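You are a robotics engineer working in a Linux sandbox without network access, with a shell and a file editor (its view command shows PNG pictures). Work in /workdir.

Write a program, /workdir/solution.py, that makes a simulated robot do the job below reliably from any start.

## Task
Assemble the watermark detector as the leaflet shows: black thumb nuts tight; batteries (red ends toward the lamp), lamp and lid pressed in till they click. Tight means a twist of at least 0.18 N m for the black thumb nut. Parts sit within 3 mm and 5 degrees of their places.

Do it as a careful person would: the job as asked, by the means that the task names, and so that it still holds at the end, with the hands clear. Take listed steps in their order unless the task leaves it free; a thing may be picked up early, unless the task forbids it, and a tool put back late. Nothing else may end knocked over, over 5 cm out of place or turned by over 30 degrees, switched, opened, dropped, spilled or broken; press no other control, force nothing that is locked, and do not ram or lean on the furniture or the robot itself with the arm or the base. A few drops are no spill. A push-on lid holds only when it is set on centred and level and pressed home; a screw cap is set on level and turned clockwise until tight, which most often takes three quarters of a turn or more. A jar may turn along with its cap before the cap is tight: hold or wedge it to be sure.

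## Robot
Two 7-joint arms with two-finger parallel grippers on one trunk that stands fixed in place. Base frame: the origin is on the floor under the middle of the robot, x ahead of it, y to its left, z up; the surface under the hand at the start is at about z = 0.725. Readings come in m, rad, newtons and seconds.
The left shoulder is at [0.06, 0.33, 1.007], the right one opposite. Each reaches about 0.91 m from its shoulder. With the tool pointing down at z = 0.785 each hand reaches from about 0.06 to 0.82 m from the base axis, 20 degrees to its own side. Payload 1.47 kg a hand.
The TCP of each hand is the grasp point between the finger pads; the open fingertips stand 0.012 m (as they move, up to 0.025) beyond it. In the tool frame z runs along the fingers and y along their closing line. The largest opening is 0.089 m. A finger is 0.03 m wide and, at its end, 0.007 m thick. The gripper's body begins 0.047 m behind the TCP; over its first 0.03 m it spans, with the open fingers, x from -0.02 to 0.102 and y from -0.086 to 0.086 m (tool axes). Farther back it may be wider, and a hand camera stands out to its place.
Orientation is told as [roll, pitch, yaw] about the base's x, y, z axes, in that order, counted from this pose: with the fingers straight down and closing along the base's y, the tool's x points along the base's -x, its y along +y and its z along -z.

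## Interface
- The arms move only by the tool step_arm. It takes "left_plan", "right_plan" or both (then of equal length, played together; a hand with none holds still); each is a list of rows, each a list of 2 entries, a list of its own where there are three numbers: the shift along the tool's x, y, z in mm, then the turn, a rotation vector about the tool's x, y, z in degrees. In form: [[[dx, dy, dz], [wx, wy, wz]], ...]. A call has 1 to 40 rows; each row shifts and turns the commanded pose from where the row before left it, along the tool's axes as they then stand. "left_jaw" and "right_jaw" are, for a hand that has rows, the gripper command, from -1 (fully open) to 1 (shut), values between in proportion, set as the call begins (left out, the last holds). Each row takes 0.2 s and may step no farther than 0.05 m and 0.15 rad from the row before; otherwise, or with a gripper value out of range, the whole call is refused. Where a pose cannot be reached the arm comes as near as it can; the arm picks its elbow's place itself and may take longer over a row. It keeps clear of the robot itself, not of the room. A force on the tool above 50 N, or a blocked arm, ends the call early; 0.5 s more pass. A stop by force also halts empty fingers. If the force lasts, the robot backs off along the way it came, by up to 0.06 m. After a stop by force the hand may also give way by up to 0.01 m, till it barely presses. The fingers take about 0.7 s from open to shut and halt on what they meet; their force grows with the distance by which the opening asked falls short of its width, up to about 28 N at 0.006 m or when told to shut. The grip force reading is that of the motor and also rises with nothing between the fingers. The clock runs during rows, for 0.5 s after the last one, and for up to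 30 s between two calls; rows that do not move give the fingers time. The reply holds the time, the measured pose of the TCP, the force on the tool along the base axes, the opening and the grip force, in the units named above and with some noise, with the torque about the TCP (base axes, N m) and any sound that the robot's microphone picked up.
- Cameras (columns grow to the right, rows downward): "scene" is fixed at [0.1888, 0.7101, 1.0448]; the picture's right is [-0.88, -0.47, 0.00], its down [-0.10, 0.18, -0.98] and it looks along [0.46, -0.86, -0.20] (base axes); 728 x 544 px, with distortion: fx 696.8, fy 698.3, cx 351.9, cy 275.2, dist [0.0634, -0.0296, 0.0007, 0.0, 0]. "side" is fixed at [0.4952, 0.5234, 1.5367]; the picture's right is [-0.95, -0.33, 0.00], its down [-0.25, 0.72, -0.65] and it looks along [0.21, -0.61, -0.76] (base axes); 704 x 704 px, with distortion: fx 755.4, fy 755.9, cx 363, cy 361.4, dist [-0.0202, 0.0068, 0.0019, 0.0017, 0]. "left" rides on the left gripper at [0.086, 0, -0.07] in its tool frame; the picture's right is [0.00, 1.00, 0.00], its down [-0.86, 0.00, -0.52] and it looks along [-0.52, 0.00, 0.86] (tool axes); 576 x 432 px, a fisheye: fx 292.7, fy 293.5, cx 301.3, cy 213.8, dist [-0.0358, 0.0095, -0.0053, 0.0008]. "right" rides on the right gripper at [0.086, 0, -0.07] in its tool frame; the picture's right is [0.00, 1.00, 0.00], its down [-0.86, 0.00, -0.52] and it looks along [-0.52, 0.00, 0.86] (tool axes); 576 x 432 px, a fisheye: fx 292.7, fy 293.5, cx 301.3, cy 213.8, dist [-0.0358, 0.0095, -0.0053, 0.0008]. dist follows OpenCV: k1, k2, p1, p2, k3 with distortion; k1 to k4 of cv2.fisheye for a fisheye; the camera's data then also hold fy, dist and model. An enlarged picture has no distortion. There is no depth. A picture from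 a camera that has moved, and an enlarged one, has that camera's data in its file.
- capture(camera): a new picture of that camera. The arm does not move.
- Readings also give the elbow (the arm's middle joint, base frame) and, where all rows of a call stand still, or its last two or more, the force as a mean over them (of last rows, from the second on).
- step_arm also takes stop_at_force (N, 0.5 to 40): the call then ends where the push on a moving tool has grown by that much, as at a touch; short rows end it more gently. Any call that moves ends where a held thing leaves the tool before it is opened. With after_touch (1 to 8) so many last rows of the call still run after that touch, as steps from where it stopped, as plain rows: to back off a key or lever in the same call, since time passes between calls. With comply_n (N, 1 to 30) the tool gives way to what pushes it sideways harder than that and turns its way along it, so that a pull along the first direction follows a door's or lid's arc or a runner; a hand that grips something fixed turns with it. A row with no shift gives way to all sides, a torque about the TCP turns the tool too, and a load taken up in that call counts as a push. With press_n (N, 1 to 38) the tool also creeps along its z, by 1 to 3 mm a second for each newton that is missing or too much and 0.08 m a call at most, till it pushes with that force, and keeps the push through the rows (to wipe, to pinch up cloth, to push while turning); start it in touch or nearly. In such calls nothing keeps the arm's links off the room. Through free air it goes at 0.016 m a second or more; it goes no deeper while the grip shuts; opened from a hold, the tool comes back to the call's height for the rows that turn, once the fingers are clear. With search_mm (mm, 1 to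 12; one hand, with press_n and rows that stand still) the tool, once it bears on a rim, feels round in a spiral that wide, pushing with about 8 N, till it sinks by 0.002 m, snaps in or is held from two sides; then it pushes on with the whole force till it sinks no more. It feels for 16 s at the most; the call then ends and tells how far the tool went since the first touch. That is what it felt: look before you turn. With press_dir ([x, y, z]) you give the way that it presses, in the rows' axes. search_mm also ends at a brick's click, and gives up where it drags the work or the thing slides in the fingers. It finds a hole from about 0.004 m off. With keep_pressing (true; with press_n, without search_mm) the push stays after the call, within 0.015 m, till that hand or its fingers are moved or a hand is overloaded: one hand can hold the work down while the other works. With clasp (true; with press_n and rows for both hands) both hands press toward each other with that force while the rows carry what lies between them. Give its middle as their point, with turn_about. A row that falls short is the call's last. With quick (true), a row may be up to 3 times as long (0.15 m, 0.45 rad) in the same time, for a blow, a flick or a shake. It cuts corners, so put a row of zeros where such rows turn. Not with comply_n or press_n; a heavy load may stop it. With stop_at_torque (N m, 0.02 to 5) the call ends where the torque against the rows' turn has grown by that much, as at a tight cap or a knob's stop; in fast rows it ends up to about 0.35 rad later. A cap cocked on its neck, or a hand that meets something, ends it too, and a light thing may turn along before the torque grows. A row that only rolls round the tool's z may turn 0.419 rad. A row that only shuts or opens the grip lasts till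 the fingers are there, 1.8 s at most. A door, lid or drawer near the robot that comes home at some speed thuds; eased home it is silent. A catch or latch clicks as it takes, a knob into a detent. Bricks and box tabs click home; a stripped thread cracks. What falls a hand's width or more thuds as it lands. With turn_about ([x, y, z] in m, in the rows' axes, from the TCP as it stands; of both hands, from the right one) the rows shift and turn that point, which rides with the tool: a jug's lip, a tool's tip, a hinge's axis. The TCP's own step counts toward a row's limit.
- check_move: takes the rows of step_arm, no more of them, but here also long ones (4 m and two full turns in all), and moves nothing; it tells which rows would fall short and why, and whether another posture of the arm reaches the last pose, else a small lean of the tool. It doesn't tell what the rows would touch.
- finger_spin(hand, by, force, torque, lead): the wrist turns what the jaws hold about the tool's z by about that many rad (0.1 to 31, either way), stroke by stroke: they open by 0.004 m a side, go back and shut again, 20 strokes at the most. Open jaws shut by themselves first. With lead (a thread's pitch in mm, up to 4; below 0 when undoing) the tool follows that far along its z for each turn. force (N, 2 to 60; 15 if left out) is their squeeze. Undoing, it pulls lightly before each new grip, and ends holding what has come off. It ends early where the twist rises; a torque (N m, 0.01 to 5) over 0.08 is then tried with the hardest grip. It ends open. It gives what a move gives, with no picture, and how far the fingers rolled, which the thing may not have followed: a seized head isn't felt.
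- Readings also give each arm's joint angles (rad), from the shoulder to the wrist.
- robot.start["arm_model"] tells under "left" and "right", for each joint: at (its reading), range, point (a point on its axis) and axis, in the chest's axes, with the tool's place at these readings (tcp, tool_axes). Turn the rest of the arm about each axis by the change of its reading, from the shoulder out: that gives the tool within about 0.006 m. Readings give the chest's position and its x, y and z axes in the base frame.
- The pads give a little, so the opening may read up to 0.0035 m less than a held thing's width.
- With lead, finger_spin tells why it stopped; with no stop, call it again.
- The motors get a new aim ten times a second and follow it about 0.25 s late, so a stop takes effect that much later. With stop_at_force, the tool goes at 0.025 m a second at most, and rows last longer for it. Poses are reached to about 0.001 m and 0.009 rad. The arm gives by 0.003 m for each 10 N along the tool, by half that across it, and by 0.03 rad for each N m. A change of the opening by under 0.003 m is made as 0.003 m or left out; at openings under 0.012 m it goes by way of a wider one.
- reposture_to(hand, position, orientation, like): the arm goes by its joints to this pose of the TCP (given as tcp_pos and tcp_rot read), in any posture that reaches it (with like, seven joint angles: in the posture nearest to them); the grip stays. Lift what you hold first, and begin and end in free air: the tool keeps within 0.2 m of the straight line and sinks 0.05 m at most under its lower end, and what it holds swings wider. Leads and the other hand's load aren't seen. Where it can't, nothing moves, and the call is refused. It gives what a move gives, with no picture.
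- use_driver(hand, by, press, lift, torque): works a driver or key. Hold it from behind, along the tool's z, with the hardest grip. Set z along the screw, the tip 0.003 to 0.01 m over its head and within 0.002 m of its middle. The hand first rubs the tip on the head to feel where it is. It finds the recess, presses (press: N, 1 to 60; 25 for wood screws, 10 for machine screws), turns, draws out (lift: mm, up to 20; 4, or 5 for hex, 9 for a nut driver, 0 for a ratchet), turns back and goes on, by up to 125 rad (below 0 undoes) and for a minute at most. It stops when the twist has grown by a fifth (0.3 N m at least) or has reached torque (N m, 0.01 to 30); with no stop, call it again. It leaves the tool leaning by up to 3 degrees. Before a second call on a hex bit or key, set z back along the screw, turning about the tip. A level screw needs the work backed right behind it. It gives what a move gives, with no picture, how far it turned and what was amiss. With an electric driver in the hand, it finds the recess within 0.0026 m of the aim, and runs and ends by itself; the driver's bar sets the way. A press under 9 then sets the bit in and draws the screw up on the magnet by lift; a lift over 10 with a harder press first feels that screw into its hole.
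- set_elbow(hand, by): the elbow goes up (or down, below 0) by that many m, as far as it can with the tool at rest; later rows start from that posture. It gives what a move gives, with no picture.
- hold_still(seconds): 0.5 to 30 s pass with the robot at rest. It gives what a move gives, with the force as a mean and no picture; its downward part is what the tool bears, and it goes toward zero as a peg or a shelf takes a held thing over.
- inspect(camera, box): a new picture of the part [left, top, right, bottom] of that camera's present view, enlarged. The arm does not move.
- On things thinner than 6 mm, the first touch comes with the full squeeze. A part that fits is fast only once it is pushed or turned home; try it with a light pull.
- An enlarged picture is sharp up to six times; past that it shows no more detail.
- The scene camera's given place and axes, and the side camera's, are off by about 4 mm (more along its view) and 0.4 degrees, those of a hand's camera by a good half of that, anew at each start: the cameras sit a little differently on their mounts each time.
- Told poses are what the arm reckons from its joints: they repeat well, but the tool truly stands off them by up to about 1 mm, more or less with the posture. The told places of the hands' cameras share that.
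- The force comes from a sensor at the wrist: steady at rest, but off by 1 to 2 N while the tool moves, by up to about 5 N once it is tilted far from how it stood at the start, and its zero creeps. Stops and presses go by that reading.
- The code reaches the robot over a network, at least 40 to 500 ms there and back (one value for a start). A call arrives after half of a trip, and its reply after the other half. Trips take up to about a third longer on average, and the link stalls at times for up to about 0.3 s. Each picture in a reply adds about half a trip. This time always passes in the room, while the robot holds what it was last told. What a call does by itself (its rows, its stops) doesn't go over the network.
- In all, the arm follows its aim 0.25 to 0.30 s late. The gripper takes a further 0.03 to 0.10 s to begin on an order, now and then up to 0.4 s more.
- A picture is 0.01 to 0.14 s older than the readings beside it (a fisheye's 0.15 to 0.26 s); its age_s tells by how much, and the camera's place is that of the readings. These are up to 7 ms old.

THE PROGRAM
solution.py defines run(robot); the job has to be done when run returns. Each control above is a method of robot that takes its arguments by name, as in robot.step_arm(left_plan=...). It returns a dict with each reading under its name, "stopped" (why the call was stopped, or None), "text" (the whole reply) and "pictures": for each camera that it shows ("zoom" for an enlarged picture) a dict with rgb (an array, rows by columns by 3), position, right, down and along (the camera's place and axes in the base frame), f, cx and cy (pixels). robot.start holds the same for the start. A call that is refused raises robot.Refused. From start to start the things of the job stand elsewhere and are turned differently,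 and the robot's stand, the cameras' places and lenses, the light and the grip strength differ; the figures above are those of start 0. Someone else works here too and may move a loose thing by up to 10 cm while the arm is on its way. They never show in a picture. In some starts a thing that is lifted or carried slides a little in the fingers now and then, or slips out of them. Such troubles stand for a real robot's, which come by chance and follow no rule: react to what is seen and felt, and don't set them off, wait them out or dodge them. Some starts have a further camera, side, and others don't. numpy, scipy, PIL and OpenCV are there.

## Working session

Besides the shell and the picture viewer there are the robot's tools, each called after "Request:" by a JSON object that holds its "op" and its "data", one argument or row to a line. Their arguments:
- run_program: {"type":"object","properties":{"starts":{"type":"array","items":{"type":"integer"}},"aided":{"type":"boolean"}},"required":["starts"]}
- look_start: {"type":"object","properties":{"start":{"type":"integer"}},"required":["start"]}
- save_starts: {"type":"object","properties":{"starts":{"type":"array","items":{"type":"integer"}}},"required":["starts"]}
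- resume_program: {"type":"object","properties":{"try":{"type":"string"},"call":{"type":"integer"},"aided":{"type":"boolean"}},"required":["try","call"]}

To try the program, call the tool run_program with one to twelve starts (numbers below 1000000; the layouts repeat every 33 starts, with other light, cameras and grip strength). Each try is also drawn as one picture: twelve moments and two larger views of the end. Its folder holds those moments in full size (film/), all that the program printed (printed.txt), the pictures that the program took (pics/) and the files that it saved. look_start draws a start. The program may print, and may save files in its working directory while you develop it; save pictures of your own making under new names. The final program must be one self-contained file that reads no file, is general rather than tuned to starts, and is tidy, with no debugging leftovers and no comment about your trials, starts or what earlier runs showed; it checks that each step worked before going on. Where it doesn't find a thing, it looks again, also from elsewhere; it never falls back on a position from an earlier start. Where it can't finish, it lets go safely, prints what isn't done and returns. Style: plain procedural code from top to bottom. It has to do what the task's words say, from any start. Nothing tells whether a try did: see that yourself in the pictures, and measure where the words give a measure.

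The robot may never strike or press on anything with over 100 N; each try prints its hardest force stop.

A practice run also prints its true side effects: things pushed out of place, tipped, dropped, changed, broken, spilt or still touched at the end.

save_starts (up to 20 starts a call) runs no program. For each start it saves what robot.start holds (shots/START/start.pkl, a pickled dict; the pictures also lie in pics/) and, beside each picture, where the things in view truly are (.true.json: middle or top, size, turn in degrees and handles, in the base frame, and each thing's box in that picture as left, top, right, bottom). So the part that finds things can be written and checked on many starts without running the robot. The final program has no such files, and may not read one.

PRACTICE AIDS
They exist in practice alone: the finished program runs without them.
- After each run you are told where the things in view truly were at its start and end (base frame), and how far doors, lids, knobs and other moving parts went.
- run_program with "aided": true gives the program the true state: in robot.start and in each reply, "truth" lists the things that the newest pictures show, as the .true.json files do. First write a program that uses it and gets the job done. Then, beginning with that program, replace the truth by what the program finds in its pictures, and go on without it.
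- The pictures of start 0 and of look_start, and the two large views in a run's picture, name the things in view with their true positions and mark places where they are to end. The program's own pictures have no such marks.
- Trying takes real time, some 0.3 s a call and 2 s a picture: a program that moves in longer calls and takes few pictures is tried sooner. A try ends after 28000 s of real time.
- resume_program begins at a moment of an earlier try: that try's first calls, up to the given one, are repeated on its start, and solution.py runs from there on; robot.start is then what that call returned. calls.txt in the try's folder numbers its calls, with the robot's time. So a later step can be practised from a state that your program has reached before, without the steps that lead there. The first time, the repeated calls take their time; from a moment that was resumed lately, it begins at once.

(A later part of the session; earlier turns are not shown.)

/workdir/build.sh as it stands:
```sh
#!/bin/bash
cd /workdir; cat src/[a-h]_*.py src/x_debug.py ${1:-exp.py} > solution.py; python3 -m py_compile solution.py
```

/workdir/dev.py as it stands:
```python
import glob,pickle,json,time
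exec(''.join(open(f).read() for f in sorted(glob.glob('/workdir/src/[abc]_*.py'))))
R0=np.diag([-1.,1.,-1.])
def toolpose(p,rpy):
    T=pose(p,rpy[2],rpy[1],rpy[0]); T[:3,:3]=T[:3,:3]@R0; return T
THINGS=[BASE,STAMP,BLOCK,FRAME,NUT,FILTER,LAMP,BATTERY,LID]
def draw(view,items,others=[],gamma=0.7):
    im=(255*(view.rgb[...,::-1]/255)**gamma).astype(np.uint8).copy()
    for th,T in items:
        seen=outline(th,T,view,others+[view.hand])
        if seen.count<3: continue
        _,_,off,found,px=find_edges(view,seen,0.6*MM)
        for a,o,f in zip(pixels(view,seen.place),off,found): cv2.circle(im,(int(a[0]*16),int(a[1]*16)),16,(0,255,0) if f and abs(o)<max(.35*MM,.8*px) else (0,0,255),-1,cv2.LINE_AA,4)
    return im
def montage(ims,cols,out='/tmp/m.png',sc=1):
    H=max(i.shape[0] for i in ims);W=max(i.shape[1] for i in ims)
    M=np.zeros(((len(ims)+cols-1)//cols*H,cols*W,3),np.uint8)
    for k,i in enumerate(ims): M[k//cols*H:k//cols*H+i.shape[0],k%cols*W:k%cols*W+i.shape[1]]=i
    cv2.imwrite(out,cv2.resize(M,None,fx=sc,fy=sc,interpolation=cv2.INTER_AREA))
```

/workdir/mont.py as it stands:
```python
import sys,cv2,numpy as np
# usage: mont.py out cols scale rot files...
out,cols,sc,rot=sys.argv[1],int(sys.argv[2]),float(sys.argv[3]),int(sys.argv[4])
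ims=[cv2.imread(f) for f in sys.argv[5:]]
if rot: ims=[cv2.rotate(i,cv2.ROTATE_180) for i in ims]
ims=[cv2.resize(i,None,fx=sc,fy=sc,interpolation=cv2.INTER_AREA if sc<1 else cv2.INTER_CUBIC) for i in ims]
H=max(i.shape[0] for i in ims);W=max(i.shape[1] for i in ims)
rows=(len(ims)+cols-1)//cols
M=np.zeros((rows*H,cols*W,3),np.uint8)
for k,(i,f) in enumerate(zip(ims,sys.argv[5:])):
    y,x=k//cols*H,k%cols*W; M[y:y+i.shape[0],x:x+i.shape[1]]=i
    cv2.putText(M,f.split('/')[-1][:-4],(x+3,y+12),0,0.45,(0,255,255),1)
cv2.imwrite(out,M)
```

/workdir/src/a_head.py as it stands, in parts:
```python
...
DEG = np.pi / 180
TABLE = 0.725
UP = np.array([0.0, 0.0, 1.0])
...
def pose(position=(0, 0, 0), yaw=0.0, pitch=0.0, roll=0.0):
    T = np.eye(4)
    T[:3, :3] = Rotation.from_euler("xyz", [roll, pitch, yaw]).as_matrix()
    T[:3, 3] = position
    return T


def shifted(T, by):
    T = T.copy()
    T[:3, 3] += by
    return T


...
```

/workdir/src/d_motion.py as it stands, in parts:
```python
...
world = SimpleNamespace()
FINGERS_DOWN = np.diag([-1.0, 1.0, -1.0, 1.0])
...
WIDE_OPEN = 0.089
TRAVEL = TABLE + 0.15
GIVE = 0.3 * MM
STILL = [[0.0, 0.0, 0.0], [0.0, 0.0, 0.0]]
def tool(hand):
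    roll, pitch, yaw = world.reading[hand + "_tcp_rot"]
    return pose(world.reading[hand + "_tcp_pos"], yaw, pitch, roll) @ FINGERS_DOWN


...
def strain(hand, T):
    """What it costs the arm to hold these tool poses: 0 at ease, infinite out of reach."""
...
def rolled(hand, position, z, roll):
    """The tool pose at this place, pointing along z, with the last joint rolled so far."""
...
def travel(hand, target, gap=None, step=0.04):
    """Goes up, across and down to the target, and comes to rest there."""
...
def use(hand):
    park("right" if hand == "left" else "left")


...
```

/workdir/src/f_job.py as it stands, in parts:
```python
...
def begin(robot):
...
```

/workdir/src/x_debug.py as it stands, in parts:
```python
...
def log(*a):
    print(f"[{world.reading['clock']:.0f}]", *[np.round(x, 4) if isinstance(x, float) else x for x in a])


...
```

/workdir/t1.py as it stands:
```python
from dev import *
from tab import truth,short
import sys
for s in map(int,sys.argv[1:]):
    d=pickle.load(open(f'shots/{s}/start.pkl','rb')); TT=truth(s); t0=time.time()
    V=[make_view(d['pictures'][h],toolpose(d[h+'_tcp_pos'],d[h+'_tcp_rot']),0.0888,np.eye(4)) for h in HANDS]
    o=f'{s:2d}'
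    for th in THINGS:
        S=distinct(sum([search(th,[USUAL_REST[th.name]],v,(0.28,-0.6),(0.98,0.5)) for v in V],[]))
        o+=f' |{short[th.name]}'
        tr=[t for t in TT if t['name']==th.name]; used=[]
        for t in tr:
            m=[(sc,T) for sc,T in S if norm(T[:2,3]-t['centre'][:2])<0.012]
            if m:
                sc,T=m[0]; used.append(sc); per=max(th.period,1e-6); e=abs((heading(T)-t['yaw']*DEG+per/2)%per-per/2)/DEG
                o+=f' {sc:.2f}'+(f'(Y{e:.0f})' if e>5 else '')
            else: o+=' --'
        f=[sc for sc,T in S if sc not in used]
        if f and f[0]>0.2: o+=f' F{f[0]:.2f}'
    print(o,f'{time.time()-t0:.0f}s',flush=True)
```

Request:
{"op": "resume_program", "data": {
  "try": "018_start24",
  "call": 274,
  "aided": true
}}

```text
start 24: the program ran to its end; ended at 711 s after 112 calls; force stops 0; side effects: none; picture: runs/019_start24/film.png
truly, at the start (base frame, m): detector base middle [0.459, 0.079, 0.758], turned 20.0 degrees; stamp plate middle [0.46, -0.136, 0.729], turned -55.0 degrees; clear acrylic block middle [0.357, -0.169, 0.735], turned -96.0 degrees; blue clamp frame middle [0.599, -0.07, 0.74], turned -63.0 degrees; green filter slide middle [0.614, 0.291, 0.756], turned -115.0 degrees; black thumb nut middle [0.576, -0.146, 0.731], turned 3.0 degrees; black thumb nut middle [0.463, -0.038, 0.731], turned 83.0 degrees; orange lamp plug middle [0.628, 0.127, 0.741], turned -95.0 degrees; battery middle [0.446, 0.324, 0.736], turned -79.0 degrees; battery middle [0.497, 0.334, 0.736], turned -79.0 degrees; grey battery lid middle [0.366, 0.239, 0.734], turned 11.0 degrees; filter holder middle [0.614, 0.291, 0.735], turned -25.0 degrees; battery rest middle [0.47,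 0.329, 0.729], turned -79.0 degrees; frame rest middle [0.599, -0.07, 0.731], turned -63.0 degrees; purple index tab middle [0.495, -0.355, 0.738], turned -81.0 degrees; orange index tab middle [0.42, -0.355, 0.738], turned -99.0 degrees
truly, at the end (base frame, m): detector base middle [0.457, 0.081, 0.758], turned 16.0 degrees; stamp plate middle [0.517, 0.098, 0.751], turned 16.0 degrees; clear acrylic block middle [0.517, 0.098, 0.765], turned -164.0 degrees; blue clamp frame middle [0.517, 0.098, 0.778], turned 16.0 degrees; green filter slide middle [0.479, 0.087, 0.768], turned -164.0 degrees; black thumb nut middle [0.527, 0.062, 0.787], turned 146.0 degrees; black thumb nut middle [0.507, 0.133, 0.787], turned 147.0 degrees; orange lamp plug middle [0.457, 0.081, 0.763], turned 16.0 degrees; battery middle [0.4, 0.054, 0.754], turned 16.0 degrees; battery middle [0.395, 0.073, 0.754], turned 16.0 degrees; grey battery lid middle [0.398, 0.064, 0.756], turned 16.0 degrees; frame rest middle [0.599, -0.07, 0.731], turned -63.0 degrees; green index tab middle [0.42, -0.42, 0.738], turned -88.0 degrees; comb rail middle [0.49, -0.493, 0.759], turned 0.0 degrees; orange index tab middle [0.42, -0.355, 0.738], turned -99.0 degrees; comb rail middle [0.49, -0.537, 0.759], turned 0.0 degrees
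 down True [ 0.12  0.01  4.38  0.1  -0.2  -0.25] [394.8  74.4 781.7] [-0.002, 0.009, -1.298] [0.4, -1.2, -1.0] [0.03, 0.0, -0.02] 0.05 ["stopped in row 6 (left hand): the force on the tool changed by as much as was asked; the commanded pose now lies on the row's line, as far along as the tool got"]
[660] CHECKPOINT placed8 call 353
[662] let go [394.5  75.1 782.8] [-0.001, 0.009, -1.29] [0.2, -0.2, -0.1] [0.03, 0.03, 0.01] 0.056 []
[664] v015_after ['detector base', 'battery'] [0.66 0.88]
[664]   sits [-0.14 -0.    4.13 -0.01 -0.18 -0.02]
[668] touch 4.4289 [396.1  73.3 789.8] [-0.011, 0.009, -1.295] [0.1, -0.2, 0.6] [0.04, 0.01, 0.01] 0.0 ["stopped in row 6 (left hand): the force on the tool changed by as much as was asked; the commanded pose now lies on the row's line, as far along as the tool got"]
[670] pressed 8 1.5289 [396.8  71.6 786.9] [-0.009, 0.003, -1.297] [-0.5, -1.0, 5.8] [-0.01, 0.06, 0.01] 0.0 []
[672] pressed 16 -0.2711 [397.   71.1 785.1] [-0.009, 0.002, -1.297] [-4.2, -0.8, 14.3] [0.01, 0.09, 0.06] 0.0 ['heard: snap']
[674] pressed 25 -0.3711 [397.1  71.  785. ] [-0.009, 0.0, -1.297] [-8.1, 2.4, 25.4] [0.05, 0.18, 0.04] 0.0 []
[677] v016_after ['detector base', 'battery'] [0.77 0.94]
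[677]   sits [-0.16  0.09  0.54  0.02 -0.24 -0.18]
[677] STEP grey battery lid left 0.4344 0.047 [ 2.05 -0.   21.67]
[684] v017_pick ['grey battery lid'] 0.84
[691] gap 0.0471 0.047
[696] v018_place ['detector base', 'grey battery lid'] [0.88 0.82]
[696]   base [457.79  80.53 725.01] 15.6523 in hand moved [-0.17  0.02 -0.37 -0.4  -0.2   0.21]
[698] v019_place ['detector base', 'grey battery lid'] [0.88 0.8 ]
[698]   base [458.    80.6  725.04] 15.6334 in hand moved [ 0.39  0.17 -0.09 -0.05  0.16  0.06]
[698]   over [-0.28  0.16 16.76  0.04  0.2   0.1 ]
[702] down True [-0.45 -0.12  1.96 -0.01  0.2   0.11] [400.2  64.5 779. ] [-0.009, -0.211, -2.862] [0.6, -0.1, 0.3] [0.06, 0.09, 0.0] 0.0471 ["stopped in row 10 (left hand): the force on the tool changed by as much as was asked; the commanded pose now lies on the row's line, as far along as the tool got"]
[702] CHECKPOINT placed9 call 379
[705] pressed [ 0.32 -0.22  0.76  0.04  0.25  0.1 ] [401.   64.6 777.8] [-0.01, -0.212, -2.862] [-3.4, 5.0, 20.1] [0.24, 0.32, -0.05] 0.0471 ['heard: snap']
[708] let go [401.   64.7 777.8] [-0.01, -0.212, -2.862] [0.7, -0.2, -0.1] [0.04, 0.1, -0.01] 0.0532 []
[710] v021_after ['detector base', 'grey battery lid'] [0.95 1.  ]
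[710]   sits [-0.22  0.01  0.75 -0.23 -0.19  0.19]
```

```bash
cd /workdir; cut -c1-190 runs/019_start24/printed.txt | head -48; cd runs/019_start24; python3 ../../mont.py /tmp/m.png 4 0.6 0 v00[2-9]*.jpg v01[0-9]*peek.jpg v02*.jpg
```

```text
[529] pressed [455.3  80.2 794.2] [0.002, -0.009, 0.274] [-7.2, 3.7, 19.7] [0.13, 0.28, 0.11] 0.03 ['heard: snap']
[530] still [455.3  80.2 794.2] [0.002, -0.009, 0.274] [-7.1, 3.9, 19.5] [0.1, 0.28, 0.11] 0.03 []
[531] eased [455.35  80.23 794.28] [455.2  80.4 794.2] [0.0, -0.009, 0.274] [-1.5, 0.0, 6.7] [0.07, 0.09, 0.03] 0.03 []
[535] risen [453.9  80.7 831.6] [453.9  80.7 831.6] [0.0, -0.009, 0.274] [0.2, -0.3, -0.1] [0.06, 0.03, 0.0] 0.0359 []
[535] STEP battery left 0.4018 0.05 [ 0.    1.55 22.75]
[545] v001_pick ['battery'] 0.7
[554] gap 0.05 0.05
[562] v002_place ['detector base', 'battery'] [0.74 0.98]
[562]   base [458.03  80.13 724.99] 15.7502 in hand moved [-1.75  1.08  0.1   0.    0.   -0.03]
[564] v003_place ['detector base', 'battery'] [0.73 0.98]
[564]   base [458.11  80.04 725.02] 15.7421 in hand moved [-0.42  0.16  0.05 -0.02  0.   -0.02]
[572]   over [ 0.52  0.45 11.13  0.1  -0.25 -0.01]
[574] down True [ 0.38 -0.76  4.73  0.1  -0.25 -0.01] [401.1  52.1 781.2] [0.004, 0.005, -1.297] [0.6, -0.8, -1.4] [0.01, 0.02, -0.01] 0.05 ["stopped in row 6 (left hand): the force on the t
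[574] CHECKPOINT placed7 call 302
[576] let go [400.6  53.2 782. ] [0.004, 0.005, -1.297] [0.3, -0.4, 0.1] [0.06, 0.05, 0.0] 0.056 []
[578] v005_after ['detector base', 'battery'] [0.8  0.92]
[578]   sits [-0.22 -0.05  4.72 -0.02 -0.28 -0.04]
[582] touch 4.7352 [401.3  55.1 790.1] [0.002, 0.0, -1.298] [0.3, -0.2, 0.2] [0.04, 0.04, 0.01] 0.0 ["stopped in row 6 (left hand): the force on the tool changed by as much as was asked; the
[584] pressed 8 1.0352 [401.7  54.1 786.4] [0.003, -0.002, -1.298] [-0.8, 0.1, 5.9] [0.01, 0.1, 0.01] 0.0 ['heard: snap']
[586] pressed 16 -0.0648 [402.   53.6 785.3] [0.002, -0.004, -1.299] [-4.8, 1.0, 14.7] [0.07, 0.15, 0.06] 0.0 []
[588] pressed 25 -0.3648 [402.3  51.9 785. ] [0.004, -0.007, -1.3] [-6.3, 1.1, 23.6] [0.1, 0.24, 0.01] 0.0 []
[591] v006_after ['detector base', 'battery'] [0.88 0.81]
[591]   sits [-0.16  0.    0.79  0.   -0.01  0.46]
[591] STEP battery left 0.3996 0.05 [ 0.    0.   20.12]
[598] v007_pick ['battery'] 0.83
[607] gap 0.05 0.05
[614] on table [437.3 273.8 755.4] [-0.005, 0.0, -2.951] [0.2, -0.1, 0.4] [0.05, 0.0, 0.01] 0.05 ["stopped in row 3 (left hand): the force on the tool changed by as much as was asked; the co
[617] v008_staged ['battery'] 0.9
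[617] [437.61 273.96 735.04] [438.21 273.87 731.46]
[622] v009_staged ['battery'] 0.9
[622] [437.61 273.96 735.04] [438.02 273.79 731.28]
[628] v010_staged ['battery'] 0.9
[628] [437.61 273.96 735.04] [438.01 273.8  731.26]
[634] v011_pick ['battery'] 0.89
[641] gap 0.05 0.05
[649] v012_place ['detector base', 'battery'] [0.61 0.99]
[649]   base [458.14  79.79 725.  ] 15.6288 in hand moved [-1.52  1.14 -0.04 -0.28 -0.01  0.34]
[651] v013_place ['detector base', 'battery'] [0.57 0.98]
[651]   base [458.09  79.61 724.98] 15.5513 in hand moved [ 0.04 -0.21  0.04 -0.01  0.   -0.01]
[658]   over [ 0.14  0.6  11.48 -0.13  0.26  0.33]
[660] down True [ 0.12  0.01  4.38  0.1  -0.2  -0.25] [394.8  74.4 781.7] [-0.002, 0.009, -1.298] [0.4, -1.2, -1.0] [0.03, 0.0, -0.02] 0.05 ["stopped in row 6 (left hand): the force on the t
[660] CHECKPOINT placed8 call 353
[662] let go [394.5  75.1 782.8] [-0.001, 0.009, -1.29] [0.2, -0.2, -0.1] [0.03, 0.03, 0.01] 0.056 []
[664] v015_after ['detector base', 'battery'] [0.66 0.88]
[664]   sits [-0.14 -0.    4.13 -0.01 -0.18 -0.02]
[668] touch 4.4289 [396.1  73.3 789.8] [-0.011, 0.009, -1.295] [0.1, -0.2, 0.6] [0.04, 0.01, 0.01] 0.0 ["stopped in row 6 (left hand): the force on the tool changed by as much as was asked; 
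[670] pressed 8 1.5289 [396.8  71.6 786.9] [-0.009, 0.003, -1.297] [-0.5, -1.0, 5.8] [-0.01, 0.06, 0.01] 0.0 []
[672] pressed 16 -0.2711 [397.   71.1 785.1] [-0.009, 0.002, -1.297] [-4.2, -0.8, 14.3] [0.01, 0.09, 0.06] 0.0 ['heard: snap']
```

View /tmp/m.png

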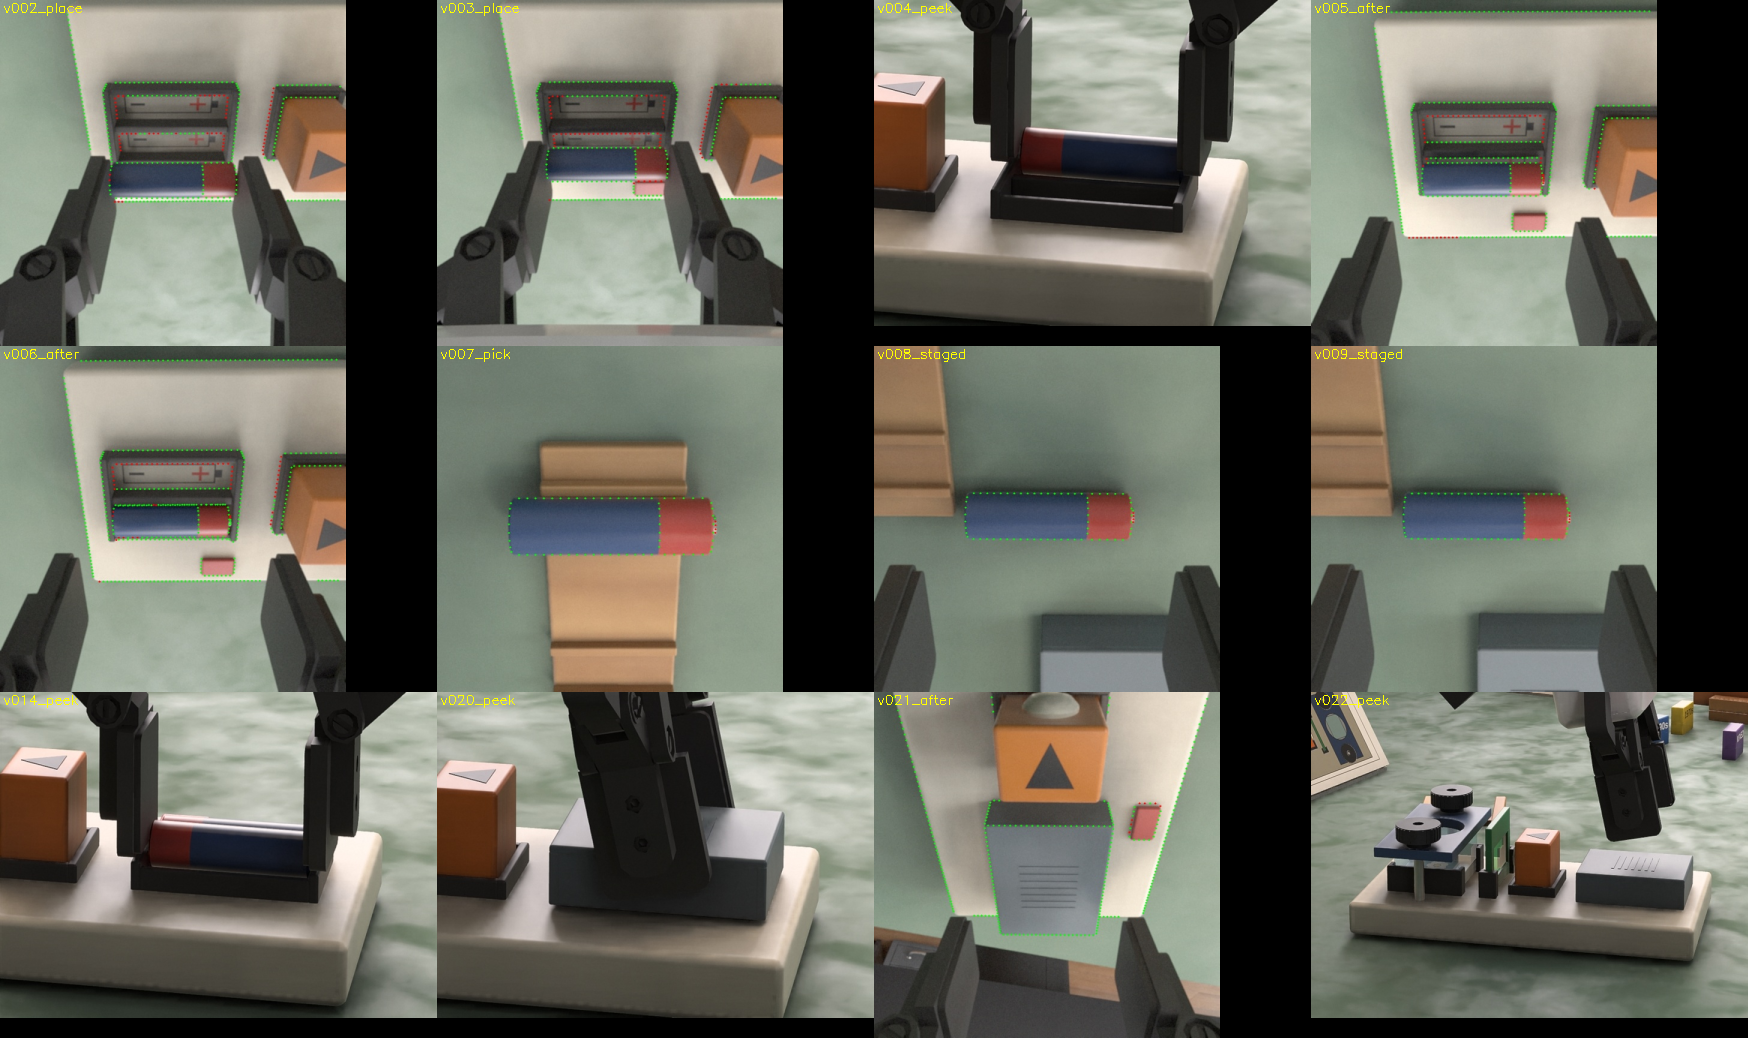

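```bash
cd /workdir
sed -i 's/^GIVE = 0.3 \* MM/GIVE = 0.45 * MM/' src/d_motion.py
cat > exp4.py <<'E'
def vantage(hand, x, y, lean):
    T = rolled(hand, (x, y, 1.0), -UP, 0.0)
    T = pose(yaw=0, pitch=lean * DEG) @ FINGERS_DOWN
    return shifted(T, np.array([x, y, TABLE + 0.38]) - (T @ world.camera_in_tool[hand])[:3, 3])


def run(robot):
    begin(robot)
    out = []
    for hand, y in (("left", 0.17), ("right", -0.24)):
        use(hand)
        for x, lean in ((0.40, 0), (0.54, 14)):
            T = vantage(hand, x, y, lean)
            log(hand, T[:3, 3], strain(hand, T))
            travel(hand, T, WIDE_OPEN)
            r = robot.capture(camera=hand)
            out.append(dict(hand=hand, pic=r["pictures"][hand], tool=tool(hand), tint=world.tint[hand], truth=r.get("truth")))
    pickle.dump(out, open("survey.pkl", "wb"))
E
./build.sh exp4.py; python3 t1.py 0 1 2
```

```text
 0 |base 0.84 |stamp -- F0.20 |block -- F0.61 |frame 0.87 |nut 0.90 0.88 |filt 0.14 |lamp 0.56 |bat 0.58 0.59 F0.23 |lid 0.84 F0.37 15s
 1 |base 0.63 |stamp -- F0.22 |block 0.89 F0.41 |frame 0.84 |nut 0.65 0.70 F0.52 |filt 0.16 F0.41 |lamp 0.50 |bat 0.66 0.68 F0.43 |lid 0.82 F0.45 14s
 2 |base 0.73 |stamp -- F0.26 |block 0.75 F0.31 |frame 0.89 |nut 0.85 0.77 F0.30 |filt 0.34 |lamp 0.48 |bat 0.64 0.66 F0.36 |lid 0.76 F0.43 12s
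```

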